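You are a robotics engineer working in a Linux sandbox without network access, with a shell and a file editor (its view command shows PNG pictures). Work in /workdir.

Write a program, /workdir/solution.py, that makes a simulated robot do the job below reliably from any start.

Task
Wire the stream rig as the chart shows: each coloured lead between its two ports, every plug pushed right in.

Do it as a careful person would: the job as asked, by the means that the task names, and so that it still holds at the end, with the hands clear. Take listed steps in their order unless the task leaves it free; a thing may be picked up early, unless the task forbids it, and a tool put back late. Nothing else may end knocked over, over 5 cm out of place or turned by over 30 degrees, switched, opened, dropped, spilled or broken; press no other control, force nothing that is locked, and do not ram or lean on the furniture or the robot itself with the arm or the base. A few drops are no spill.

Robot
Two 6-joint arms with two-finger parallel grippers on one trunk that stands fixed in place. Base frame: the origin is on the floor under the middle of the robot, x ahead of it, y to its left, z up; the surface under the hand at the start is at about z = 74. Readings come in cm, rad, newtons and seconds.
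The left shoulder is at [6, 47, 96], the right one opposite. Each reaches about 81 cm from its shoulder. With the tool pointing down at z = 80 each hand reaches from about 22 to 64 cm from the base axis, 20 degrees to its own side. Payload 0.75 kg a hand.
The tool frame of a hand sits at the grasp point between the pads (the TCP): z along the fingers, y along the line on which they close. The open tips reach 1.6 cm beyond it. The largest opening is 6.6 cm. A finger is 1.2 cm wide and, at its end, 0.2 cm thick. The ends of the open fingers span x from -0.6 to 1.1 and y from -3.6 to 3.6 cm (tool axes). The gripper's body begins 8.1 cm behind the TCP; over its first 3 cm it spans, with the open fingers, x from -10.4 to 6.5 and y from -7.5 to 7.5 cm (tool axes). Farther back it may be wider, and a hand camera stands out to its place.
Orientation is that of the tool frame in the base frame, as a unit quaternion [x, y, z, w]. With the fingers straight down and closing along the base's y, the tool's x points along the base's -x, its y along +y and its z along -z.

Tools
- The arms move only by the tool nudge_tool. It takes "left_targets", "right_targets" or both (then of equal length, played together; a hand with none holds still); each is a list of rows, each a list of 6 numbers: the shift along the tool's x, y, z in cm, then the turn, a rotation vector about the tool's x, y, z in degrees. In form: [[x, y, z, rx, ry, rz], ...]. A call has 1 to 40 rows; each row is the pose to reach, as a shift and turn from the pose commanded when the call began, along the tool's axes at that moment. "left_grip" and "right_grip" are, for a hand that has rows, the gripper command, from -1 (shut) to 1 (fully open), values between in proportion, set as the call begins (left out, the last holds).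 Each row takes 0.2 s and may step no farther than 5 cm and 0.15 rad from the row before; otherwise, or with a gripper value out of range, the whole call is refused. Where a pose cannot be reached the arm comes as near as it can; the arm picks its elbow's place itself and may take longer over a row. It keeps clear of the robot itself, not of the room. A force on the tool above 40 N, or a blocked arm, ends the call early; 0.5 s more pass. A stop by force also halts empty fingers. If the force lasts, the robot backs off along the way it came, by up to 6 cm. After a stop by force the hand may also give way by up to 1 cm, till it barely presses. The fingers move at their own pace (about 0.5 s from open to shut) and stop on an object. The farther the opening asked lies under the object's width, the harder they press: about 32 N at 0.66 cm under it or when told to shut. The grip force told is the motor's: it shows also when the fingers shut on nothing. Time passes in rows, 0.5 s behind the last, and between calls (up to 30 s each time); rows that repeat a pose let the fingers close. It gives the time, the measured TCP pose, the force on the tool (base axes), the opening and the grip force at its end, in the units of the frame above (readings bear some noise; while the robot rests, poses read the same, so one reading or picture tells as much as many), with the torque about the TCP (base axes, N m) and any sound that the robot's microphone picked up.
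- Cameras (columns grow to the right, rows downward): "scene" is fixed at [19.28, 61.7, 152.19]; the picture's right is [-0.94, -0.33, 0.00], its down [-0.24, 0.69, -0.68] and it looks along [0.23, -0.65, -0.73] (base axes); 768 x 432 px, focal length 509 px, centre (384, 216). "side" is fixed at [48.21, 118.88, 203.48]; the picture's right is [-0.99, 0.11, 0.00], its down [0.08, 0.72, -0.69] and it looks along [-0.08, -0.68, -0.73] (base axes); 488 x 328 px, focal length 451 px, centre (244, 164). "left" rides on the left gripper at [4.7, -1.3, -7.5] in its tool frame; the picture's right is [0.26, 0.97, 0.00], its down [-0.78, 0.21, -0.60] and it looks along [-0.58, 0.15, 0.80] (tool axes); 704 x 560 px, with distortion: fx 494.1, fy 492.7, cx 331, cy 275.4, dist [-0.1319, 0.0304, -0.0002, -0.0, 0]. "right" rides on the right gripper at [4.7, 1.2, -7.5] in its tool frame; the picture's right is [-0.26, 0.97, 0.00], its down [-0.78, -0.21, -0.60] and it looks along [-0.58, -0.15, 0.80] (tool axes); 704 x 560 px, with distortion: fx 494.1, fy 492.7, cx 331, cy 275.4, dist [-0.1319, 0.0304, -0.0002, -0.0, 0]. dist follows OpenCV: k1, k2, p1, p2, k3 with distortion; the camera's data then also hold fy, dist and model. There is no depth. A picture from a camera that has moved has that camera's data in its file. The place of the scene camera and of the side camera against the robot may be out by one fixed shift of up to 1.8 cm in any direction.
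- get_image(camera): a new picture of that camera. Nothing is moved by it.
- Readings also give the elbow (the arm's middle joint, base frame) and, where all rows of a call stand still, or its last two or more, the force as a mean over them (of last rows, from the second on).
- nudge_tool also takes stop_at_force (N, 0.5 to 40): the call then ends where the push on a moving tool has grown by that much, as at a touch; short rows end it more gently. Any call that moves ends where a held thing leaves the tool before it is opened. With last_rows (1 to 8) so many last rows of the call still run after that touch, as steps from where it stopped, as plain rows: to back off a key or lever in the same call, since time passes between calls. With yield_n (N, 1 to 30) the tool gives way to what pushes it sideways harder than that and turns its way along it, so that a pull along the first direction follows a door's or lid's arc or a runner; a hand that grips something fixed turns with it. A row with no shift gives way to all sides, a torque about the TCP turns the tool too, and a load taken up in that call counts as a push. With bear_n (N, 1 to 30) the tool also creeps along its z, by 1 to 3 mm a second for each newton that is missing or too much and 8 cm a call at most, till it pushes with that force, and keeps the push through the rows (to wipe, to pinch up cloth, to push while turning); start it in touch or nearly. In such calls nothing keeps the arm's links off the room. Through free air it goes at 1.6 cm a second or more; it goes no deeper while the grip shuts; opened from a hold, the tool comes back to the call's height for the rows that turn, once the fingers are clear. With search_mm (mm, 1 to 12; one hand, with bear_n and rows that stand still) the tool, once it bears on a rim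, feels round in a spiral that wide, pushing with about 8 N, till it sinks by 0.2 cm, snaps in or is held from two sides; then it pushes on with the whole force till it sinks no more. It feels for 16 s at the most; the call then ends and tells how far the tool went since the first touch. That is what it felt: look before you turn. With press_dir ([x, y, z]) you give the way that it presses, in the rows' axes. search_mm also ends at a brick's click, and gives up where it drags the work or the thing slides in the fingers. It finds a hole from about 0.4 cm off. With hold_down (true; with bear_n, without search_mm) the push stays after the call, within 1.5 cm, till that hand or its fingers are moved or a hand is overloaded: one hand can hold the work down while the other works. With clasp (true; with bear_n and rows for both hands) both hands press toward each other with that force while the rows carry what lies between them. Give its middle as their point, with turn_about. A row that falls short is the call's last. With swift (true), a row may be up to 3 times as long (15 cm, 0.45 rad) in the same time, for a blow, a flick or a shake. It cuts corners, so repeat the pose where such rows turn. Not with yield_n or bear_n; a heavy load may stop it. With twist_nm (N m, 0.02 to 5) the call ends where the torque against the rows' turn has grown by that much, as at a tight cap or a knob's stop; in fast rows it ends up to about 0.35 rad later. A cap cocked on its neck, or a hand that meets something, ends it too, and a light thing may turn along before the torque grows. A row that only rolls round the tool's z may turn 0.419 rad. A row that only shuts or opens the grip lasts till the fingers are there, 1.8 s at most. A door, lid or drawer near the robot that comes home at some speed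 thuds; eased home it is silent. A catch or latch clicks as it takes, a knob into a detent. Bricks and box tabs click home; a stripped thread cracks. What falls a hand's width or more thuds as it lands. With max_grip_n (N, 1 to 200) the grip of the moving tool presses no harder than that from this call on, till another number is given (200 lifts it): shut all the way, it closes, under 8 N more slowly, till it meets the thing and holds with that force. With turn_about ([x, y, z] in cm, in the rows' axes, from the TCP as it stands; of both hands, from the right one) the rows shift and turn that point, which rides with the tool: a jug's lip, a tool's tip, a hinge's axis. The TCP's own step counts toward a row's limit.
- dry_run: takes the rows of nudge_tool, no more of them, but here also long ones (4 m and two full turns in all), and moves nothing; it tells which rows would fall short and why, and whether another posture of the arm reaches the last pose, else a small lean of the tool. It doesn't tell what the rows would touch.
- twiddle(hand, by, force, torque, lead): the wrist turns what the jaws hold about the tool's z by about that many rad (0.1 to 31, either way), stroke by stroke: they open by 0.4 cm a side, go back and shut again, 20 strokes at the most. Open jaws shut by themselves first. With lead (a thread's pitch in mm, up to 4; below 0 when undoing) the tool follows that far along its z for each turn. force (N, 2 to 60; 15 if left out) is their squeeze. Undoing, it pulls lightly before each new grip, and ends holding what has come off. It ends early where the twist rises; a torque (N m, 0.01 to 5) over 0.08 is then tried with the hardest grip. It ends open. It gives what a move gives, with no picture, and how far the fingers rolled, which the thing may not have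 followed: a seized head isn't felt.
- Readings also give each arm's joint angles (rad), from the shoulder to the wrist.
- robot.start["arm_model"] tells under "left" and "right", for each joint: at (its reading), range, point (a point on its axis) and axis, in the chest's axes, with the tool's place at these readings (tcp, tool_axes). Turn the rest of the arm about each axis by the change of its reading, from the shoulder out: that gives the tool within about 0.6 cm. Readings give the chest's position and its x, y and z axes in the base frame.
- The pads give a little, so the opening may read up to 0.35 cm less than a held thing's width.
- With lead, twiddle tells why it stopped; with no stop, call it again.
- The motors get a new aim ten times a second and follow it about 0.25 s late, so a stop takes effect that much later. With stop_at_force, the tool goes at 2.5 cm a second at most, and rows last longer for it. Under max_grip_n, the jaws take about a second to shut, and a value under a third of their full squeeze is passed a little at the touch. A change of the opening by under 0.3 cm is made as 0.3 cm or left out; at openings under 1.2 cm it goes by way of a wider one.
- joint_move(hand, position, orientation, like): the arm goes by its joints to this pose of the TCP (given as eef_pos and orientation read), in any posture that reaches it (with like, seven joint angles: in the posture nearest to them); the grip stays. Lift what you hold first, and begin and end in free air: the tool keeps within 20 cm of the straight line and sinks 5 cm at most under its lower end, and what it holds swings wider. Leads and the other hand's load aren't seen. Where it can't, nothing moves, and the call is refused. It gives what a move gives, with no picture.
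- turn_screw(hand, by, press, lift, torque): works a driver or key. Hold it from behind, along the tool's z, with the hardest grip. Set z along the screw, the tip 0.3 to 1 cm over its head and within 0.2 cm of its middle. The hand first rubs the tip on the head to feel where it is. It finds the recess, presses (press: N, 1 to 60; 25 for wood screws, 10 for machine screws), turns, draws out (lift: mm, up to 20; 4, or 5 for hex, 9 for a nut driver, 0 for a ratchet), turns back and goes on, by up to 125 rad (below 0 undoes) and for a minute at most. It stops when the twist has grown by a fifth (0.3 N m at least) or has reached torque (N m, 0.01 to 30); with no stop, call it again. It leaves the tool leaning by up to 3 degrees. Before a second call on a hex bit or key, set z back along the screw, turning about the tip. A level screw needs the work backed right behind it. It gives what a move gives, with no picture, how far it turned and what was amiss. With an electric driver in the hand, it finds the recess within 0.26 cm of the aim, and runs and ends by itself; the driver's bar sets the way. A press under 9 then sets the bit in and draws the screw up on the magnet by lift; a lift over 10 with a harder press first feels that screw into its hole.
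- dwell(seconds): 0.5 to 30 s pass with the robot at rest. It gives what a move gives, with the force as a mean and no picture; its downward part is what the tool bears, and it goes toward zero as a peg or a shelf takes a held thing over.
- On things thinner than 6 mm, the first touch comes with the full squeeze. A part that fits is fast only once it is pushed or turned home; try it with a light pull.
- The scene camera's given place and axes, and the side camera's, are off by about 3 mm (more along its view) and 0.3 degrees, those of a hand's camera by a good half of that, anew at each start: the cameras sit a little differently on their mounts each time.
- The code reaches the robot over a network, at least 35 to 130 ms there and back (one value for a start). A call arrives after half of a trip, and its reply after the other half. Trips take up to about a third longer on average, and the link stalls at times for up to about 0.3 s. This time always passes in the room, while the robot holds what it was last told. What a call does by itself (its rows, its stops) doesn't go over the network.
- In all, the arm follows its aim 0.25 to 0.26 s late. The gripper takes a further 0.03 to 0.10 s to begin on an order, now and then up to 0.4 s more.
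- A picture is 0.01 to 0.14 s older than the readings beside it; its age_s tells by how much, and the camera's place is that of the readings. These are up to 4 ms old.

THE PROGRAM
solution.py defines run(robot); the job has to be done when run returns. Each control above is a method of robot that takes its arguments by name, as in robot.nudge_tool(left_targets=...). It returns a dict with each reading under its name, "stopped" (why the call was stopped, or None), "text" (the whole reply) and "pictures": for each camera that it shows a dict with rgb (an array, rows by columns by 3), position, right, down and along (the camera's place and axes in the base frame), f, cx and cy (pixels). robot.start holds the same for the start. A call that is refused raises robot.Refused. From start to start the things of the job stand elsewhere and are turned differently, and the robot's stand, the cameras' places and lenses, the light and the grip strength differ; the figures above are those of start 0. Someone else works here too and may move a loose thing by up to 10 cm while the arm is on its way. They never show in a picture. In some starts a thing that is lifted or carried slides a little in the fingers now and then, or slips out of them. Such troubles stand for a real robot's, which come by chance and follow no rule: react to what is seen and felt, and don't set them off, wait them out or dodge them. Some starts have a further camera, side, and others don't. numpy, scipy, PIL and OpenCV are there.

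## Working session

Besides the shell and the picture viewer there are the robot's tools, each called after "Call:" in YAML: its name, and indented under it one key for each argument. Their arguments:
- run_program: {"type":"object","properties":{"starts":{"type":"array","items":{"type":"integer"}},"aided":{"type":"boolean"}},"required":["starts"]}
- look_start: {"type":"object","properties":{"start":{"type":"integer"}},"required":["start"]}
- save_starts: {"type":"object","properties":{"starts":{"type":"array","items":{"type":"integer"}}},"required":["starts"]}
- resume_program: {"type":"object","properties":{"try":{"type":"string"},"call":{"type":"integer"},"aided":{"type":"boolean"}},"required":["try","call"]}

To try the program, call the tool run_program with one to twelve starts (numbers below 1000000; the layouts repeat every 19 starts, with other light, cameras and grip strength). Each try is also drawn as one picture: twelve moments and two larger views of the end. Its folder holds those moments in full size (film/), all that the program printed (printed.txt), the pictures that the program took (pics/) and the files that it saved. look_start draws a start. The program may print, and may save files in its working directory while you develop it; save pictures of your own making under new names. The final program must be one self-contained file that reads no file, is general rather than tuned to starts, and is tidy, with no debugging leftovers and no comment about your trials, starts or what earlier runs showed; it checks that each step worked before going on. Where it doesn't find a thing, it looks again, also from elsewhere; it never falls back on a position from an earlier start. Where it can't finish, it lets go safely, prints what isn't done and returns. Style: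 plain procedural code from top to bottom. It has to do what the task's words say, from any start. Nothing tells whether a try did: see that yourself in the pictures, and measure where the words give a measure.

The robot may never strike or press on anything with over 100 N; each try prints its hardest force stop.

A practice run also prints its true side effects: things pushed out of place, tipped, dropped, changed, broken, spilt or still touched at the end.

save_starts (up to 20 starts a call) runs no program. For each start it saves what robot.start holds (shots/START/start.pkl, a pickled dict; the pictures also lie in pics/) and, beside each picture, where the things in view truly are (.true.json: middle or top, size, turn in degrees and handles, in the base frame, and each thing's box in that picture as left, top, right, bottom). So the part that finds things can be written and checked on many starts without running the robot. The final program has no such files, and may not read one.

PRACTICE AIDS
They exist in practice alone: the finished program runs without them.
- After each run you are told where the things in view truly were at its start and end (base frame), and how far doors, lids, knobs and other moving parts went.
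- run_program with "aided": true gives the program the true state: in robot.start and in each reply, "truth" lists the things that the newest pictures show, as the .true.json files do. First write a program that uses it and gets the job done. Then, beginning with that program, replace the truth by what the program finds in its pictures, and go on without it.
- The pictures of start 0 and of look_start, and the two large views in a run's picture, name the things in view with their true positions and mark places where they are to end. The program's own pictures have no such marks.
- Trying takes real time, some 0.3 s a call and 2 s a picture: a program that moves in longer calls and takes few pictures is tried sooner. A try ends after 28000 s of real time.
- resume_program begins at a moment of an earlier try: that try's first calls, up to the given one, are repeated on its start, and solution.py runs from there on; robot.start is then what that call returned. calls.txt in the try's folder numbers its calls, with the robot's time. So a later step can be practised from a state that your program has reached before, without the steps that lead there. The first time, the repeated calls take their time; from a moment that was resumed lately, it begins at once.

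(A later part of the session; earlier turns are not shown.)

View /workdir/view/a.png

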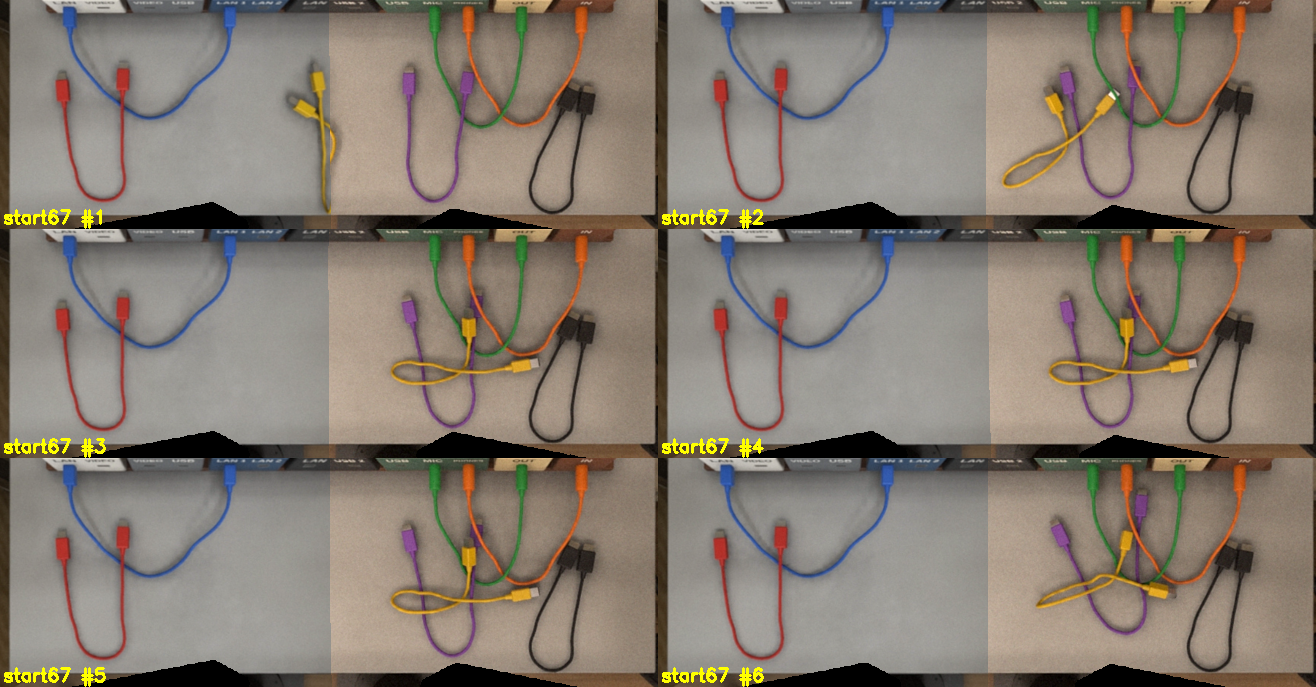

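```bash
cd /workdir && wc -l src/*.py && cat build.sh && cat src/1_core.py
```

```text
   289 src/1_core.py
   261 src/2_arm.py
   206 src/3_plug.py
   131 src/4_table.py
   197 src/5_plan.py
   694 src/6_job.py
    78 src/debug_tail.py
  1856 total
#!/bin/bash
cd /workdir
python3 - "$1" <<'PY'
import sys,glob
s="\n\n".join(open(f).read().strip("\n")+"\n" for f in sorted(glob.glob('src/[0-9]_*.py')))
open('dev/sol.py','w').write(s)
open('solution.py','w').write(s+("" if sys.argv[1]=="final" else open('src/debug_tail.py').read()))
PY
python3 -c "import sys; sys.path.insert(0,'dev'); import sol"
import itertools
from collections import Counter, defaultdict
from types import SimpleNamespace

import cv2
import numpy as np
from PIL import Image, ImageDraw, ImageFont
from scipy.spatial.transform import Rotation

TABLE_Z, PORT_Z, TOP_Z, DEPTH, WALL_X = 74.0, 4.05, 7.05, 10.6, 11.0
PITCH, BOX_GAP, RIG_WIDTH = 4.4, 1.0, 75.4
BOXES = [("CONSOLE", 8.05, 9.4, (170, 170, 160), ("LAN", "VIDEO")),
         ("CAPTURE", 8.04, 9.4, (76, 78, 80), ("VIDEO", "USB")),
         ("ROUTER", 8.09, 9.4, (40, 62, 88), ("LAN 1", "LAN 2")),
         ("MINI PC", 9.01, 13.8, (42, 42, 42), ("LAN", "USB 1", "USB 2")),
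         ("INTERFACE", 11.66, 13.8, (52, 78, 64), ("USB", "MIC", "PHONES")),
         ("PREAMP", 5.85, 6.8, (165, 148, 105), ("OUT",)),
         ("PHONES AMP", 5.78, 6.8, (78, 48, 34), ("IN",))]
LABEL_WIDTH = {"LAN": 2.84, "USB": 2.84, "MIC": 2.48, "OUT": 2.81, "IN": 1.4}
LETTERS = {"A": (1.05, -.024, 1.0), "B": (1.05, -.009, .895), "C": (1.05, -.009, .954), "D": (1.05, .002, .886),
           "E": (.969, .004, .815), "F": (.888, .03, .773), "H": (1.05, -.03, .872), "I": (.404, -.015, .211),
           "L": (.888, .008, .746), "M": (1.211, -.016, 1.018), "N": (1.05, -.017, .872), "O": (1.131, -.026, 1.018),
           "P": (.969, .004, .846), "R": (1.05, .01, .898), "S": (.969, -.029, .893), "T": (.888, -.005, .869),
           "U": (1.05, -.019, .879), "V": (.969, -.009, .91), "1": (.808, -.114, .474), "2": (.808, -.046, .711),
           " ": (.404, 0, 0)}
HOLES = {"LAN": (1.29, 0.91), "VIDEO": (1.52, 0.56), "USB": (1.33, 0.56), "JACK": (0.73, 0.73)}
TEXELS = 40
LENS = np.array([[494.0, 0, 380], [0, 494, 310], [0, 0, 1]])
SIZE = (800, 620)
PIXEL_RAYS = np.dstack([*np.meshgrid((np.arange(SIZE[0]) - 380) / 494, (np.arange(SIZE[1]) - 310) / 494),
                        np.ones(SIZE[::-1])]).astype(np.float32)
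FINGER = np.array([[-2.94, .73, -6], [-.26, 0, 1.52], [.76, 0, 1.52], [.71, .19, 1.63], [2.04, 3, -5], [-2.94, 5, -6]])
KNUCKLE = np.array([[2.07, 0, -5], [2.07, 6, -5], [-2.94, 6, -6], [-2.94, .73, -6]])


def turn(vector):
    return Rotation.from_rotvec(vector).as_matrix()


def frame(rotation=np.eye(3), position=(0, 0, 0)):
    pose = np.eye(4)
    pose[:3, :3], pose[:3, 3] = rotation, position
    return pose


def apply(pose, points):
    return np.asarray(points) @ pose[:3, :3].T + pose[:3, 3]


def inverse(pose):
    return frame(pose[:3, :3].T, -pose[:3, :3].T @ pose[:3, 3])


def shifted(pose, step):
    return frame(turn(step[3:]) @ pose[:3, :3], pose[:3, 3] + step[:3])


def step_between(start, goal):
    return np.r_[goal[:3, 3] - start[:3, 3], Rotation.from_matrix(goal[:3, :3] @ start[:3, :3].T).as_rotvec()]


def project(camera, points):
    local = (np.asarray(points) - camera[:3, 3]) @ camera[:3, :3]
    return local[..., :2] / np.maximum(local[..., 2:], 0.05) * LENS[0, 0] + LENS[:2, 2]


MOUNT = {"left": frame(Rotation.from_euler("ZYX", [75.12, 0, -36.62], degrees=True).as_matrix(), [4.71, -1.25, -7.57]),
         "right": frame(Rotation.from_euler("ZYX", [104.85, 0, -36.62], degrees=True).as_matrix(), [4.71, 1.26, -7.46])}


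def stamp(sheet, shape, y, height, width, tall, colour):
    """Paints a 0..1 shape, stretched to width x tall cm, on a sheet about the point (y, height)."""
    scale = np.array([width / shape.shape[1], tall / shape.shape[0]]) * TEXELS
    centre = np.array([40 - y, height]) * TEXELS
    corner = np.floor(centre - scale * shape.shape[::-1] / 2).astype(int) - 2
    size = np.ceil(scale * shape.shape[::-1]).astype(int) + 5
    soft = cv2.GaussianBlur(np.pad(shape, 20), (0, 0), 0.4 / scale[0], sigmaY=0.4 / scale[1])
    offset = centre - corner - scale * (np.array(soft.shape[::-1]) - 1) / 2
    alpha = cv2.warpAffine(soft, np.c_[np.diag(scale), offset], tuple(size))[..., None]
    area = sheet[corner[1]:corner[1] + size[1], corner[0]:corner[0] + size[0]]
    area += alpha * (np.float32(colour) - area)


def write(sheet, word, y, height, width, colour):
    cap = width / sum(LETTERS[letter][0] for letter in word)
    edge, middles = y + width / 2, []
    for letter in word:
        advance, offset, ink = LETTERS[letter]
        if ink:
            canvas = Image.new("L", (300, 300))
            ImageDraw.Draw(canvas).text((20, 20), letter, fill=255, font=ImageFont.load_default(200), stroke_width=6)
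            middles.append(edge - (advance / 2 + offset) * cap)
            stamp(sheet, np.float32(canvas.crop(canvas.getbbox())) / 255, middles[-1], height, ink * cap, 1.03 * cap, colour)
        edge -= advance * cap
    return middles


def draw_rig():
    front = np.full((12 * TEXELS, 80 * TEXELS, 3), 28, np.float32)
    top = front.copy()
    slab = np.ones((200, 800), np.float32)
    disc = cv2.circle(np.zeros((201, 201), np.float32), (100, 100), 100, 1, -1)
    ports, marks, edge = [], [], RIG_WIDTH / 2
    stamp(front, slab, 0, 1.25, 79.0, 1.0, (50, 32, 22))
    for name, name_width, width, colour, labels in BOXES:
        y = edge - width / 2
        edge -= width + BOX_GAP
        ink = (25, 25, 22) if sum(colour) > 400 else (175, 175, 165)
        stamp(front, slab, y, 4.85, width, 6.2, colour)
        stamp(top, slab, y, 0.2 + DEPTH / 2, width, DEPTH + 0.2, colour)
        for k in range(5):
            stamp(top, slab, y, 0.3 + 7.01 + 0.648 * k, 0.73 * width, 0.24, (22, 22, 20))
        marks += [(8.3, y + side * 0.365 * width, TOP_Z, 1.0, 1.8) for side in (-1, 1)]
        marks += [(4.54, m, TOP_Z, 0.9, 1.0) for m in mirrored(top, name, y, 4.54, name_width, ink)]
        for k, label in enumerate(labels):
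            at = y - (k - (len(labels) - 1) / 2) * PITCH
            kind = label.split()[0] if label.split()[0] in HOLES else "JACK"
            ports.append({"name": f"{name} {label}", "kind": kind, "y": at})
            (wide, tall), shape = HOLES[kind], disc if kind == "JACK" else slab
            stamp(front, shape, at, 0.3 + PORT_Z, wide + 0.14, tall + 0.14, (125, 125, 120))
            stamp(front, shape, at, 0.3 + PORT_Z, wide, tall, (28, 28, 28))
            marks.append((0, at, PORT_Z, wide / 2 + 0.25, tall / 2 + 0.25))
            size = LABEL_WIDTH.get(label, 3.69)
            marks += [(0, m, PORT_Z + 2.067, 0.6, 0.68) for m in mirrored(front, label, at, PORT_Z + 2.067, size, ink)]
            marks += [(1.155, m, TOP_Z, 0.6, 0.7) for m in mirrored(top, label, at, 1.155, size, ink)]
    return front, top, ports, np.array(marks)


def mirrored(sheet, word, y, height, width, colour):
    return write(sheet[::-1], word, y, (len(sheet) - 1) / TEXELS - 0.3 - height, width, colour)


FRONT, TOP, PORTS, MARKS = draw_rig()


def plane_points(camera, axis, level, rays=PIXEL_RAYS):
    """Where the pixels' rays meet the plane on which a coordinate has the given level."""
    rays = rays @ np.float32(camera[:3, :3].T)
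    reach = np.float32(level - camera[axis, 3]) / (rays[..., axis] + np.float32(1e-9))
    return np.float32(camera[:3, 3]) + rays * np.where(reach > 0, np.minimum(reach, 1e3), 1e3)[..., None]


def render_rig(camera, rays=PIXEL_RAYS, blur=1.0):
    picture, seen = np.zeros(rays.shape, np.float32), np.zeros(rays.shape[:2], bool)
    distance = np.hypot(camera[0, 3], camera[2, 3] - TOP_Z) * 1.15
    for sheet, axis, level, span in ((TOP, 2, TOP_Z, DEPTH), (FRONT, 0, 0, TOP_Z)):
        facing = (camera[axis, 3] - level) * (1 if axis else -1) / distance
        if facing < 0.05:
            continue
        points = plane_points(camera, axis, level, rays)
        along, across = points[..., 2 - axis], points[..., 1]
        inside = (along > 0) & (along < span) & (abs(across) < RIG_WIDTH / 2)
        sigma = 0.7 * blur * TEXELS * distance / LENS[0, 0]
        soft = cv2.GaussianBlur(sheet, (0, 0), sigma, sigmaY=sigma / max(facing, 0.25))
        picture[inside] = cv2.remap(soft, (40 - across) * TEXELS, (along + 0.3) * TEXELS, cv2.INTER_LINEAR)[inside]
        seen |= inside
    return picture, seen


def finger_mask(hand, opening, margin):
    mask = np.zeros(SIZE[::-1], np.uint8)
    for side in (-1, 1):
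        for part in (FINGER, KNUCKLE):
            outline = project(MOUNT[hand], (part + [0, opening / 2, 0]) * [1, side, 1])
            cv2.fillPoly(mask, [cv2.convexHull(np.int32(np.round(outline)))], 1)
    return cv2.dilate(mask, cv2.getStructuringElement(cv2.MORPH_ELLIPSE, (2 * margin + 1,) * 2)) > 0


def develop(picture, hand, opening):
    lens = np.array([[picture["f"], 0, picture["cx"]], [0, picture["fy"], picture["cy"]], [0, 0, 1]])
    maps = cv2.initUndistortRectifyMap(lens, np.array(picture["dist"], float), None, LENS, SIZE, cv2.CV_32FC1)
    rgb = cv2.remap(np.float32(picture["rgb"]), *maps, cv2.INTER_CUBIC)
    inside = cv2.remap(np.ones(picture["rgb"].shape[:2], np.uint8), *maps, cv2.INTER_NEAREST)
    inside = cv2.erode(inside, np.ones((5, 5), np.uint8)) > 0
    axes = Rotation.from_matrix(np.c_[picture["right"], picture["down"], picture["along"]]).as_matrix()
    return {"rgb": rgb, "grey": cv2.GaussianBlur(rgb.mean(2), (0, 0), 0.7), "hand": hand, "opening": opening,
            "free": inside & ~finger_mask(hand, opening, 9), "clear": inside & ~finger_mask(hand, opening, 6), "read": frame(axes, picture["position"])}


def match_marks(view, camera, reach):
    drawn, seen = render_rig(camera)
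    drawn, usable = drawn.mean(2), seen & view["free"]
    points, pixels = [], []
    for x, y, z, wide, tall in MARKS:
        up = np.array([1, 0, 0] if x else [0, 0, 1])
        corners = project(camera, [np.array([x, y + a * wide, z]) + b * tall * up for a, b in ((-1, -1), (1, -1), (1, 1), (-1, 1))])
        low, high = np.int32(corners.min(0)), np.int32(corners.max(0)) + 2
        if (low < reach).any() or (high + reach > SIZE).any() or cv2.contourArea(np.float32(corners)) < 90:
            continue
        window = np.s_[low[1]:high[1], low[0]:high[0]]
        shape = cv2.fillPoly(np.zeros(usable[window].shape, np.uint8), [np.int32(np.round(corners - low))], 1)
        mask = shape * usable[window]
        if mask.sum() < 0.7 * shape.sum() or drawn[window][mask > 0].std() < 3:
            continue
        scores = cv2.matchTemplate(view["grey"][low[1] - reach:high[1] + reach, low[0] - reach:high[0] + reach],
                                   drawn[window], cv2.TM_CCOEFF_NORMED, mask=mask)
        scores = np.nan_to_num(scores, nan=0, posinf=0, neginf=0)
        row, column = np.unravel_index(scores.argmax(), scores.shape)
        if scores[row, column] < 0.72 or not (0 < row < 2 * reach and 0 < column < 2 * reach):
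            continue
        fine = [(a - c) / (2 * (a - 2 * b + c) - 1e-9) for a, b, c in
                (scores[row, column - 1:column + 2], scores[row - 1:row + 2, column])]
        points.append((x, y, z))
        pixels.append(project(camera, (x, y, z)) + [column - reach, row - reach] + fine)
    return np.reshape(points, (-1, 3)), np.reshape(pixels, (-1, 2))


def fit_camera(guess, spread, camera, points, pixels, tolerances):
    stiffness = np.linalg.inv(spread)
    for tolerance in tolerances:
        now = project(camera, points)
        slopes = np.stack([(project(shifted(camera, 1e-4 * e), points) - now).ravel() / 1e-4 for e in np.eye(6)], 1)
        misses = np.linalg.norm(pixels - now, axis=1)
        weights = np.repeat(1 / (1 + (misses / tolerance) ** 2) ** 2, 2) / 0.6 ** 2
        evidence = slopes.T @ (slopes * weights[:, None])
        pull = slopes.T @ (weights * (pixels - now).ravel()) - stiffness @ step_between(guess, camera)
        camera = shifted(camera, np.linalg.solve(evidence + stiffness, pull))
    return camera, evidence, np.linalg.norm(pixels - project(camera, points), axis=1)


def rough_camera(view, guess, reach):
    """Turns the camera so that the drawn rig, seen coarsely, lies on the pictured one."""
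    small = cv2.resize(view["rgb"], None, fx=0.2, fy=0.2, interpolation=cv2.INTER_AREA)
    free = cv2.resize(np.float32(view["free"]), None, fx=0.2, fy=0.2, interpolation=cv2.INTER_AREA) > 0.99
    pad = reach // 5
    rays = np.dstack([*np.meshgrid((np.arange(-pad, 160 + pad) * 5 + 2 - 380) / 494, (np.arange(-pad, 124 + pad) * 5 + 2 - 310) / 494)])
    rays = np.float32(np.dstack([rays, np.ones(rays.shape[:2])]))

    def features(rgb):
        log = np.log(np.maximum(rgb, 0) + 12)
        return [log.mean(2), 3 * (log[..., 0] - log[..., 2]), 5 * (log[..., 1] - log.mean(2))]

    def slide(a, b):
        return cv2.matchTemplate(np.float32(a), np.float32(b), cv2.TM_CCORR)
    drawn, seen = render_rig(guess, rays, 4)
    count = slide(seen, free) + 1e-3
    cross = first = second = 0
    for a, b in zip(features(drawn), features(small)):
        a, b = (a - a[seen].mean()) * seen, (b - b[free].mean()) * free
        sum_a, sum_b = slide(a, free), slide(seen, b)
        cross += slide(a, b) - sum_a * sum_b / count
        first += slide(a * a, free) - sum_a ** 2 / count
        second += slide(seen, b * b) - sum_b ** 2 / count
    scores = cross / np.sqrt(np.maximum(first * second, 1)) * np.minimum(count / (0.5 * count.max()), 1)
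    row, column = np.unravel_index(scores.argmax(), scores.shape)
    shift = np.array([column - pad, row - pad]) * 5.0
    middle = np.mean(np.nonzero(seen[row:row + 124, column:column + 160] & free), 1)[::-1] * 5
    ray = np.r_[(middle + shift - LENS[:2, 2]) / 494, 1]
    points = plane_points(guess, 0, 1.0, np.float32(ray[None]))
    depth = np.linalg.norm(points[0] - guess[:3, 3]) / np.linalg.norm(ray)
    return shifted(guess, np.r_[guess[:3, :3] @ np.r_[shift / 494 * depth, 0], 0, 0, 0]), scores.max()


def locate(view, guess, spread, camera=None, reaches=(14, 5)):
    camera = guess if camera is None else camera
    for reach in reaches:
        points, pixels = match_marks(view, camera, reach)
        if len(points) < 2:
            return camera, np.zeros((6, 6)), np.zeros(0)
        camera, evidence, misses = fit_camera(guess, spread, camera, points, pixels, np.geomspace(2 * reach, max(1.5, reach / 4), 8))
    return camera, evidence, misses


JOINTS = [0, 1, 3, 4, 5, 6]
DOWN = np.diag([-1.0, 1.0, -1.0])


def attitude(tilt, yaw=0.0):
    """The hand's orientation: fingers down, then swung forward by tilt and turned about the vertical by yaw."""
    return turn([0, 0, yaw]) @ turn([0, -tilt, 0]) @ DOWN


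def load_arm(start, hand):
    model, chest = start["arm_model"][hand], frame(np.transpose(start["chest axes"]), start["chest position"])
    axes = np.array(model["axis"])[JOINTS] @ chest[:3, :3].T
    return {"at": np.array(model["at"])[JOINTS], "range": np.array(model["range"])[JOINTS],
            "points": apply(chest, np.array(model["point"])[JOINTS]), "axes": axes / np.linalg.norm(axes, axis=1)[:, None],
            "tool": chest @ frame(Rotation.from_matrix(np.transpose(model["tool_axes"])).as_matrix(), model["tcp"])}


def forward(arm, angles):
    """The tool's pose at these joint angles, the joints' places, and the tool's motion for a turn of each joint."""
    pose, points, axes = np.eye(4), [], []
    for point, axis, rotation in zip(arm["points"], arm["axes"], turn(arm["axes"] * (angles - arm["at"])[:, None])):
        points.append(apply(pose, point))
        axes.append(pose[:3, :3] @ axis)
        pose = pose @ frame(rotation, point - rotation @ point)
    pose = pose @ arm["tool"]
    return pose, np.array(points), np.vstack([np.cross(axes, pose[:3, 3] - np.array(points)).T, np.transpose(axes)])
```

```bash
cd /workdir && cat src/2_arm.py src/3_plug.py
```

```text
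HANDS = ("left", "right")
SIDE = {"left": 1, "right": -1}
TRAVEL_Z, TRUNK_X = 9.5, 17.5
HAND_BODY = np.array([[-10.6, 2.5, -8.1], [-10.6, 2.5, -14], [-3.5, 7.5, -8.1], [3.5, 7.5, -8.1], [6.5, 3, -8.1], [5, 3, -6.8], [4, 4, -20]])
PRIOR = np.r_[8, 10, 0.05, 0.05, np.tile([0.03, 0.015, 0.015, 0.06, 0.05, 0.06] + [0.2] * 3 + [0.004] * 3, 2)]
JITTER = np.diag([0.04] * 3 + [0.0012] * 3) ** 2
PLAY = np.array([3.2, 12.5, 6.5, 2, 2.5, 2.5]) / 1000
STIFFNESS = np.array([80, 350, 300, 50, 120, 50]) * 100
RIG_GUESS = np.array([52.0, 0, TABLE_Z])


class Amiss(Exception):
    """A step did not work."""


def part(hand):
    return slice(4, 16) if hand == "left" else slice(16, 28)


def rig_pose(job):
    return frame(turn([0, 0, job.errors[3]]), RIG_GUESS + job.errors[:3])


def angles_of(job, hand):
    angles = np.array(job.reading[f"{hand}_joint angles"])[JOINTS]
    finer = solve(job.arms[hand], read_pose(job, hand), angles)
    return angles if finer is None or abs(finer - angles).max() > 0.1 else finer


def read_pose(job, hand):
    return frame(Rotation.from_quat(job.reading[f"{hand}_orientation"]).as_matrix(), job.reading[f"{hand}_eef_pos"])


def tool_pose(job, hand):
    """Where the hand truly is, in the rig's frame."""
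    return inverse(rig_pose(job)) @ forward(job.arms[hand], angles_of(job, hand) + job.errors[part(hand)][:6])[0]


def mount(job, hand):
    slip = job.errors[part(hand)][6:]
    return MOUNT[hand] @ frame(turn(slip[3:]), slip[:3])


def expected_camera(job, hand, angles, carried):
    """The camera's pose in the rig's frame and its slopes against the errors; carried is its read pose on the tool."""
    to_rig, own = inverse(rig_pose(job)), job.errors[part(hand)]
    tool, points, motion = forward(job.arms[hand], angles + own[:6])
    camera = to_rig @ tool @ carried @ frame(turn(own[9:]), own[6:9])
    axes, slopes = to_rig[:3, :3] @ motion[3:], np.zeros((6, 28))
    slopes[:3, :3], slopes[:, 3] = -to_rig[:3, :3], [camera[1, 3], -camera[0, 3], 0, 0, 0, -1]
    swing = np.cross(axes.T, camera[:3, 3] - apply(to_rig, points)).T
    slopes[:, part(hand)] = np.c_[np.vstack([swing, axes]), np.kron(np.eye(2), camera[:3, :3])]
    return camera, slopes


def calibrate(job, rounds):
    for _ in range(rounds):
        stiffness, pull = np.diag(PRIOR ** -2.0), -job.errors / PRIOR ** 2
        for hand, angles, carried, camera, weight in job.sightings:
            expected, slopes = expected_camera(job, hand, angles, carried)
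            miss = step_between(expected, camera)
            weight = weight / (1 + miss @ weight @ miss / 60) if len(job.sightings) > 8 else weight
            stiffness, pull = stiffness + slopes.T @ weight @ slopes, pull + slopes.T @ weight @ miss
        job.doubt = np.linalg.inv(stiffness)
        job.errors = job.errors + job.doubt @ pull


def study(job, hand, picture):
    """Finds where a hand's picture was taken from, and learns the arm's errors from it."""
    view, angles = develop(picture, hand, job.reading[f"{hand}_width"]), angles_of(job, hand)
    carried = inverse(forward(job.arms[hand], angles)[0]) @ view["read"]
    guess, slopes = expected_camera(job, hand, angles, carried)
    spread = slopes @ job.doubt @ slopes.T + JITTER
    vague = np.sqrt(np.trace(spread[:3, :3])) / 20 + np.sqrt(np.trace(spread[3:, 3:]))
    if vague < 0.02:
        camera, evidence, misses = locate(view, guess, 4 * spread, reaches=(10, 4))
    else:
        twists = (0, -0.06, 0.06, -0.12, 0.12) if vague > 0.06 else (0,)
        reach = int(np.clip(vague * 900, 40, 240)) // 5 * 5
        rough = max((rough_camera(view, guess @ frame(turn([0, 0, twist])), reach) for twist in twists), key=lambda found: found[1])
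        camera, evidence, misses = locate(view, guess, 4 * spread, rough[0], (20, 10, 4))
    view["marks"] = int((misses < 1).sum())
    view["sure"] = view["marks"] >= (3 if vague < 0.02 else 15) and view["marks"] > 0.6 * len(misses)
    view["camera"] = camera if view["sure"] else guess
    view["guess"] = guess
    if view["sure"]:
        job.sightings.append((hand, angles, carried, camera, evidence @ np.linalg.inv(np.eye(6) + JITTER @ evidence)))
        calibrate(job, 4 if vague > 0.02 else 1)
    return view


def look(job, hand):
    return study(job, hand, job.robot.get_image(camera=hand)["pictures"][hand])


def solve(arm, goal, angles):
    """The joint angles that bring the tool to the goal (base frame), or None."""
    for _ in range(40):
        pose, _, motion = forward(arm, angles)
        miss = step_between(pose, goal)
        if np.abs(miss * [1, 1, 1, 20, 20, 20]).max() < 0.003:
            return angles
        change = np.linalg.solve(motion, miss)
        angles = np.clip(angles + change * min(1, 0.4 / np.abs(change).max()), *arm["range"].T)
    return None


def posture(job, hand, goal, seed=None):
    """The true joint angles at which the hand is at the goal (rig frame) and how far the arm is stretched; None out of reach."""
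    arm, goal = job.arms[hand], rig_pose(job) @ goal
    wrist = apply(goal, [0, 0, -20]) - arm["points"][1]
    stretch = np.linalg.norm(wrist)
    if stretch > 60.3:
        return None, stretch
    if seed is None:
        swing = np.arctan2(abs(wrist[1]), wrist[0])
        seed = np.array([swing, 0.3, 1.8, 0, 1.0, swing])
        pose, _, motion = forward(arm, seed)
        seed[5] += motion[3:, 5] @ step_between(pose, goal)[3:]
    return solve(arm, goal, seed), stretch


def hand_points(opening):
    shares = np.linspace(0, 1, 9)[:, None]
    finger = np.vstack([FINGER[a] + shares * (FINGER[b] - FINGER[a]) for a, b in ((1, 0), (1, 5), (2, 4))]) + [0, opening / 2, 0]
    half = np.vstack([finger, HAND_BODY])
    return np.vstack([half, half * [1, -1, 1]])


def clearance(goal, opening):
    """The least gap between the hand and the rig, the wall or (the fingers apart) the table."""
    points = apply(goal, hand_points(opening))
    to_boxes = np.max([-points[:, 0], points[:, 2] - TOP_Z, abs(points[:, 1]) - RIG_WIDTH / 2 - 2], 0)
    return min(to_boxes.min(), WALL_X - 0.5 - points[:, 0].max(), points[hand_points(0)[:, 2] < -6.5, 2].min() - 0.8)


def cramped(job, goal):
    """Whether the hand, down at the table at this pose, would meet the robot's own body."""
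    return apply(rig_pose(job) @ goal, hand_points(0))[:, 0].min() < TRUNK_X


def strain(job, hand, goal, opening, margin=0.25):
    """A cost for holding this pose: infinite if it can't be held, high near the arm's limits."""
    if clearance(goal, opening) < margin:
        return np.inf
    angles, stretch = posture(job, hand, goal)
    if angles is None or stretch > 59.9 or angles[4] < 0.22 or abs(angles[3]) > 2.2 or abs(angles[5]) > 2.85:
        return np.inf
    return max(0, stretch - 56) ** 2 / 4 + 12 * max(0, 0.55 - angles[4])


def nudge(job, hand, rows, opening=None, **options):
    if opening is not None:
        options[f"{hand}_grip"] = float(np.clip(opening / 3.3 - 1, -1, 1))
    try:
        job.reading = job.robot.nudge_tool(**{f"{hand}_targets": rows}, **options)
    except job.robot.Refused as refusal:
        raise Amiss(str(refusal))
    if job.reading["stopped"]:
        job.lag[hand] = np.zeros(6)
    return job.reading["stopped"]


def grip(job, hand, opening):
    nudge(job, hand, [[0.0] * 6], opening)
    return job.reading[f"{hand}_width"]


def drive(job, hand, aim, pace, opening=None):
    """Moves the joints' command to these angles, along a straight line of the tool."""
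    arm = job.arms[hand]
    move = inverse(forward(arm, angles_of(job, hand) + job.lag[hand])[0]) @ forward(arm, aim)[0]
    shift, spin = move[:3, 3], Rotation.from_matrix(move[:3, :3]).as_rotvec()
    count = int(min(40, max(1, np.ceil(np.linalg.norm(shift) / pace), np.ceil(np.linalg.norm(spin) / 0.12))))
    return nudge(job, hand, [(np.r_[shift, np.degrees(spin)] * k / count).tolist() for k in range(1, count + 1)], opening)


def angles_for(job, hand, goal):
    """The joint readings at which the hand is at the goal, on the way from where it is."""
    offsets, start = job.errors[part(hand)][:6], tool_pose(job, hand)
    angles, way = angles_of(job, hand) + offsets, step_between(start, goal)
    for share in np.linspace(0, 1, 2 + int(np.abs(way / [12, 12, 12, 0.4, 0.4, 0.4]).max()))[1:]:
        angles, _ = posture(job, hand, shifted(start, share * way), angles)
        if angles is None:
            raise Amiss(f"the {hand} hand can't reach {goal[:3, 3].round(1)}")
    return angles - offsets


def go(job, hand, goal, pace=3.0, opening=None):
    """One straight move to the goal, with each joint aimed beyond it by the lag that its friction causes."""
    angles = angles_for(job, hand, goal)
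    change = angles - angles_of(job, hand)
    lag = np.where(abs(change) > 0.2 * PLAY, np.sign(change) * PLAY, np.clip(job.lag[hand], -PLAY, PLAY))
    stop = drive(job, hand, angles + lag, pace, opening)
    if stop:
        raise Amiss(stop)
    job.lag[hand] = lag


def press(job, hand, goal, point, force, lag):
    """Aims the soft joints so that, with the hand at the goal, this point of the tool pushes straight at the rig."""
    angles = angles_for(job, hand, goal)
    tool, _, motion = forward(job.arms[hand], angles)
    push = rig_pose(job)[:3, 0] * force
    aim = angles + lag + motion.T @ np.r_[push, np.cross(tool[:3, :3] @ point, push)] / STIFFNESS
    if not drive(job, hand, aim, 0.35):
        job.lag[hand] = aim - angles_of(job, hand)


def creep(job, hand, goal, lag, senses, gain):
    """A short step in which each joint keeps its sense; gives the lag anew, as the joints that moved have shown it."""
    before = angles_of(job, hand)
    press(job, hand, goal, np.zeros(3), 0, lag)
    return lag + gain * ((angles_of(job, hand) - before) * senses > 0.0008) * (job.lag[hand] - lag)


def settle(job, hand, goal, tolerance=0.15, tries=4, pace=3.0, opening=None):
    """Moves to the goal and corrects till the hand is within the tolerance; gives the distance that is left."""
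    for _ in range(tries):
        go(job, hand, goal, pace, opening)
        left, opening = np.linalg.norm(tool_pose(job, hand)[:3, 3] - goal[:3, 3]), None
        if left < tolerance:
            break
    return left


def raised(pose, height):
    return frame(pose[:3, :3], [*pose[:2, 3], max(pose[2, 3], height)])


def swing(job, hand, goal, pace=3.0, opening=None):
    """A move through free air; a wide turn goes by way of the posture that lies halfway."""
    here, there = tool_pose(job, hand), posture(job, hand, goal)[0]
    if there is not None:
        now = angles_of(job, hand) + job.errors[part(hand)][:6]
        if abs(there - now).max() > 1.8:
            halfway = inverse(rig_pose(job)) @ forward(job.arms[hand], (now + there) / 2)[0]
            go(job, hand, frame(halfway[:3, :3], (here + goal)[:3, 3] / 2 + [-2, 0, 2]), pace, opening)
    go(job, hand, goal, pace, opening)


def travel(job, hand, goal, opening=None):
    """Takes the empty hand over the leads to the goal."""
    here = tool_pose(job, hand)
    if here[2, 3] < TRAVEL_Z - 1.5:
        go(job, hand, raised(here, TRAVEL_Z))
    if goal[2, 3] < TRAVEL_Z - 1.5:
        swing(job, hand, raised(goal, TRAVEL_Z), 4.0, opening)
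    swing(job, hand, goal, 4.0, opening)


def park(job, hand):
    """Takes the hand up out of the other's way, to where its camera looks straight down on its half of the table."""
    side = SIDE[hand]
    goal = frame(np.diag([-side, side, -1.0]), [-13.2, 20 * side, 51]) @ inverse(MOUNT[hand])
    if np.linalg.norm(tool_pose(job, hand)[:3, 3] - goal[:3, 3]) > 4:
        travel(job, hand, goal, 6.6)


def take_turn(job, hand):
    park(job, HANDS[hand == "left"])
HUES = {"red": 3, "orange": 25, "yellow": 48, "green": 133, "blue": 220, "purple": 271, "black": None}
PLUGS = {"LAN": dict(long=2.58, wide=1.51, tall=1.41, edge=0.2, tip=1.15),
         "USB": dict(long=2.97, wide=1.68, tall=1.12, edge=0.17, tip=0.92),
         "VIDEO": dict(long=2.97, wide=2.08, tall=1.2, edge=0.19, tip=0.92),
         "JACK": dict(long=3.18, wide=1.5, tall=1.5, edge=0.1, tip=3.0)}
BOOT, LEAD_SPAN = 0.9, 35.0


def ring(x, radius):
    return [(x, radius * np.cos(a), radius * np.sin(a)) for a in np.arange(32) * np.pi / 16]


def plug_parts(kind):
    """Point clouds of the body, the boot and the cable's start; the origin is the body's front and x runs along the tip."""
    size = PLUGS[kind]
    edge, back = size["edge"], -size["long"]
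    ends = (-edge, back + edge)
    if kind == "JACK":
        core = np.vstack([ring(x, size["wide"] / 2 - edge) for x in ends])
    else:
        core = np.array([(x, y * (size["wide"] / 2 - edge), z * (size["tall"] / 2 - edge)) for x in ends for y in (-1, 1) for z in (-1, 1)])
    ball = np.vstack([ring(np.sin(a), np.cos(a)) for a in np.linspace(-np.pi / 2, np.pi / 2, 9) * 0.999])
    end = back - BOOT
    return (core[(core @ ball.T).argmax(0)] + edge * ball, np.vstack([ring(back, 0.41), ring(end, 0.28)]),
            np.vstack([ring(end + 0.1, 0.28), ring(end - 0.6, 0.4)]))


PARTS = {kind: plug_parts(kind) for kind in PLUGS}


def colour_map(hsv, colour):
    """How much of each pixel a thing of this colour covers, from 0 to 1."""
    hue, saturation, value = hsv
    if colour == "black":
        amount = np.log(0.68 / np.clip(value, 0.27, 0.68)) * (saturation < 0.4)
        solid, floor = (value < 0.56) & (saturation < 0.3), 0.55
    else:
        off = abs((hue - HUES[colour] + 180) % 360 - 180) / (11 if HUES[colour] < 60 else 22)
        amount = saturation * value * np.clip(2.5 - 1.5 * off, 0, 1)
        solid, floor = (off < 1) & (saturation > 0.4) & (value > 0.2), 0.15
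    near = np.ones((7, 7), np.uint8)
    return amount / np.maximum(cv2.dilate(amount, near), floor) * cv2.dilate(np.uint8(solid), near)


def tint(view, blank=None):
    """Adds a map for each lead's colour to the view, taken against a blank surface (the table, if no mask is given)."""
    if blank is None:
        x, y, _ = np.moveaxis(plane_points(view["camera"], 2, 0.0), 2, 0)
        blank = (x < -0.5) & (x > -20) & (abs(y) < 43)
    blank = blank & view["free"] & (np.ptp(view["rgb"], axis=2) < 0.3 * view["grey"])
    white = np.median(view["rgb"][blank], 0) if blank.sum() > 2000 else np.full(3, 115.0)
    hsv = cv2.split(cv2.cvtColor(np.float32(cv2.GaussianBlur(np.maximum(view["rgb"], 0), (0, 0), 0.8) / white), cv2.COLOR_RGB2HSV))
    covers = {colour: colour_map(hsv, colour) for colour in HUES}
    return view | covers | {"leads": np.max(list(covers.values()), 0), "dark": np.uint8((hsv[2] < 0.34) & (hsv[1] < 0.2))}


def silhouette(view, plug, scale=1.0):
    mask = np.zeros(SIZE[::-1], np.uint8)
    corners = apply(plug["pose"], np.vstack(PARTS[plug["kind"]][:2]) * [1, scale, scale])
    if ((corners - view["camera"][:3, 3]) @ view["camera"][:3, 2]).min() > 1:
        cv2.fillPoly(mask, [cv2.convexHull(np.int32(project(view["camera"], corners)))], 1)
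    return mask > 0


def obstacles(view, plug, colours):
    """Where leads of these colours surely are; the rig, the plug itself and the shadow round it are left out."""
    own = silhouette(view, plug)
    deep = cv2.dilate(cv2.erode(view["dark"], np.ones((3, 3), np.uint8)), np.ones((9, 9), np.uint8)) & (own | ~silhouette(view, plug, 1.6))
    covers = {colour: view[colour] for colour in HUES} | {"black": view["black"] * deep}
    covers[plug["colour"]] = covers[plug["colour"]] * ~silhouette(view, plug, 1.15)
    found = np.any([covers[colour] > 0.5 for colour in colours], 0) & (plane_points(view["camera"], 2, 0)[..., 0] < -0.7)
    return cv2.morphologyEx(np.uint8(found), cv2.MORPH_OPEN, np.ones((5, 5), np.uint8))


def sample(picture, pixels, outside=0):
    pixels = np.float32(pixels).reshape(-1, pixels.shape[-2], 2)
    return cv2.remap(np.float32(picture), pixels, None, cv2.INTER_LINEAR, borderValue=outside)


def outline(parts, eye):
    """Points along the outline of body and boot, as an eye at this pose in the plug's frame sees it, with their normals."""
    hulls = []
    for cloud in parts:
        pixels = np.float32(project(eye, cloud))
        order = cv2.convexHull(pixels, returnPoints=False)[:, 0]
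        hulls.append((cloud[np.r_[order, order[0]]], pixels[np.r_[order, order[0]]]))
    points, normals = [], []
    for (cloud, pixels), count in zip(hulls, (90, 36)):
        way = np.r_[0, np.cumsum(np.linalg.norm(np.diff(pixels, axis=0), axis=1))]
        stations = (np.arange(count) + 0.5) / count * way[-1]
        along = np.diff(pixels, axis=0)[np.searchsorted(way, stations) - 1]
        normal = along[:, ::-1] * [1, -1] / np.linalg.norm(along, axis=1)[:, None]
        spots = np.transpose([np.interp(stations, way, column) for column in cloud.T])
        probes = project(eye, spots) + 2.5 * normal
        clear = [all(cv2.pointPolygonTest(other, tuple(probe), True) < -1 for _, other in hulls) for probe in probes]
        points.append(spots[clear])
        normals.append(normal[clear])
    return np.vstack(points), np.vstack(normals)


def find_edges(view, cover, pixels, normals, reach):
    """How far out along each normal the colour ends, how sharply, and whether the fingers leave that place in sight."""
    steps = np.arange(-reach - 3, reach + 4)
    lines = pixels[:, None] + normals[:, None] * steps[:, None]
    profile, free = sample(cover, lines), sample(view["clear"], lines) > 0.99
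    windows = np.lib.stride_tricks.sliding_window_view
    drops = windows(profile, 7, 1) @ np.array([1, 1, 1, 0, -1, -1, -1]) / 3 * windows(free, 7, 1).all(2)
    best = (drops * (1 - 0.3 * abs(steps[3:-3]) / reach))[:, 1:-1].argmax(1) + 1
    a, b, c = (drops[np.arange(len(best)), best + k] for k in (-1, 0, 1))
    fine = np.clip((a - c) / np.minimum(2 * (a - 2 * b + c), -1e-6), -0.5, 0.5)
    return best - reach + fine, b, free[:, reach:reach + 7].all(1)


def fit_plug(view, colour, kind, guess, spread, reaches=(14, 8, 5, 4)):
    """Lays the plug's outline on the coloured patch; gives the pose, the share of the outline that matched and the doubt."""
    stiffness, pose, cover = np.linalg.inv(spread), guess, view[colour]
    for reach in reaches:
        points, normals = outline(PARTS[kind], inverse(pose) @ view["camera"])
        pixels = project(view["camera"], apply(pose, points))
        offsets, sharpness, seen = find_edges(view, cover, pixels, normals, reach)
        edges = pixels + normals * offsets[:, None]
        for tolerance in (reach, reach / 2, reach / 3):
            spots = apply(pose, points)
            now = project(view["camera"], spots)
            misses = ((edges - now) * normals).sum(1)
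            outward = ((project(view["camera"], spots + 1e-4 * np.eye(3)[:, None]) - now) * normals).sum(2).T / 1e-4
            slopes = np.c_[outward, np.cross(spots - pose[:3, 3], outward)]
            weights = seen * (sharpness > 0.35) / (1 + (misses / tolerance) ** 2) ** 2 / 2.0 ** 2
            pull = slopes.T @ (weights * misses) - stiffness @ step_between(guess, pose)
            pose = shifted(pose, np.linalg.solve(slopes.T @ (slopes * weights[:, None]) + stiffness, pull))
    matched = seen & (sharpness > 0.35) & (abs(misses) < 1.8)
    rim = pixels - 1.5 * normals
    seen &= matched | (sample(view["leads"], rim)[0] < sample(cover, rim)[0] + 0.5)
    return {"colour": colour, "kind": kind, "pose": pose, "match": matched.sum() / max(seen.sum(), 1), "seen": seen.mean()}


def lying(kind, x, y, yaw, on_edge=False):
    """The pose of a plug that lies on the table with its middle at this place."""
    size = PLUGS[kind]
    centre = frame(turn([0, 0, yaw]) @ turn([on_edge * np.pi / 2, 0, 0]), [x, y, size["wide" if on_edge else "tall"] / 2])
    return centre @ frame(position=[size["long"] / 2, 0, 0])


def along(plug, distance):
    return apply(plug["pose"], [distance, 0, 0])


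def middle(plug):
    return along(plug, -PLUGS[plug["kind"]]["long"] / 2)


def tail(plug):
    return along(plug, -PLUGS[plug["kind"]]["long"] - BOOT)


def fit_lying(view, colour, kind, x, y, yaw, on_edge=False):
    """Fits a plug that lies about this middle; its worth also counts a cable behind it and none before it."""
    half, axes = PLUGS[kind]["long"] / 2, np.kron(np.eye(2), turn([0, 0, yaw]))
    guess = lying(kind, x, y, yaw, on_edge)
    near = np.linalg.norm(guess[:3, 3] - view["camera"][:3, 3]) < 30
    fit = fit_plug(view, colour, kind, guess, axes @ np.diag([1.0, 1.0, 0.1, 0.05, 0.05, 0.3]) ** 2 @ axes.T, (14, 8, 5, 4) if near else (7, 4, 4))
    spots = [along(fit, distance) for distance in np.r_[1.2, 1.4, 1.6, -2 * half - np.array([0.6, 1.0, 1.4]), -half + np.array([-1, 0, 1])]]
    before, behind, body = (sample(view[colour], project(view["camera"], spots)) * (np.array(spots)[:, 0] < -1)).reshape(3, 3).mean(1)
    return fit | {"worth": fit["match"] * min(1, fit["seen"] / 0.7) + 0.2 * (behind - before + body - 2) - 0.08 * on_edge}


def find_plugs(view, colour, kind):
    """The patches of this colour in the view that may be plugs lying on the table."""
    size = PLUGS[kind]
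    x, y = np.meshgrid(np.arange(-32, 3, 0.2), np.arange(-50, 50, 0.2), indexing="ij")
    pixels = project(view["camera"], np.dstack([x, y, np.full(x.shape, size["tall"] / 2)]))
    top = sample(np.clip(2 * view[colour] - 0.2, 0, 1) * view["clear"], pixels) * (x < 0) * (x > -29) * (abs(y) < 46)
    rows, columns = np.nonzero(cv2.blur(top, (7, 7)) > 0.5)
    if not len(rows):
        return []
    area = np.s_[max(0, rows.min() - 25):rows.max() + 25, max(0, columns.min() - 25):columns.max() + 25]
    x, y, top = x[area], y[area], top[area]
    u, v = np.meshgrid(*[np.arange(-20, 21) * 0.2] * 2, indexing="ij")
    yaws, scores = np.arange(24) * np.pi / 12, []
    for yaw in yaws:
        ahead, across = u * np.cos(yaw) + v * np.sin(yaw), abs(v * np.cos(yaw) - u * np.sin(yaw))
        beyond = np.maximum(abs(ahead) - size["long"] / 2, across - size["wide"] / 2)
        rear = (ahead < 0) & (ahead > -size["long"] / 2 - 1.8)
        body, boot, around = beyond < 0, rear & (across < 0.3) & (beyond > 0), (beyond > 0.3) & (beyond < 1) & ~(rear & (across < 0.6))
        kernel = 0.8 * body / body.sum() + 0.2 * boot / boot.sum() - around / around.sum()
        scores.append(cv2.filter2D(top, -1, np.float32(kernel), borderType=cv2.BORDER_CONSTANT))
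    best, found = np.max(scores, 0), []
    for _ in range(5):
        spot = np.unravel_index(best.argmax(), best.shape)
        if best[spot] < 0.5:
            break
        yaw, fits = yaws[np.argmax([score[spot] for score in scores])], []
        for flip, on_edge in ((0, False), (np.pi, False), (0, True), (np.pi, True))[:2 if kind == "JACK" else 4]:
            if all(fit["worth"] < 0.88 for fit in fits):
                fits.append(fit_lying(view, colour, kind, x[spot], y[spot], yaw + flip, on_edge))
        found.append(max(fits, key=lambda fit: fit["worth"]))
        best[np.hypot(x - x[spot], y - y[spot]) < 1.9] = 0
    return found


def best_plugs(fits, count):
    kept = []
    for fit in sorted(fits, key=lambda fit: -fit["worth"]):
        if fit["worth"] > 0.5 and all(1.3 < np.linalg.norm((middle(fit) - middle(other))[:2]) < LEAD_SPAN for other in kept):
            kept.append(fit)
    return kept[:count]
```

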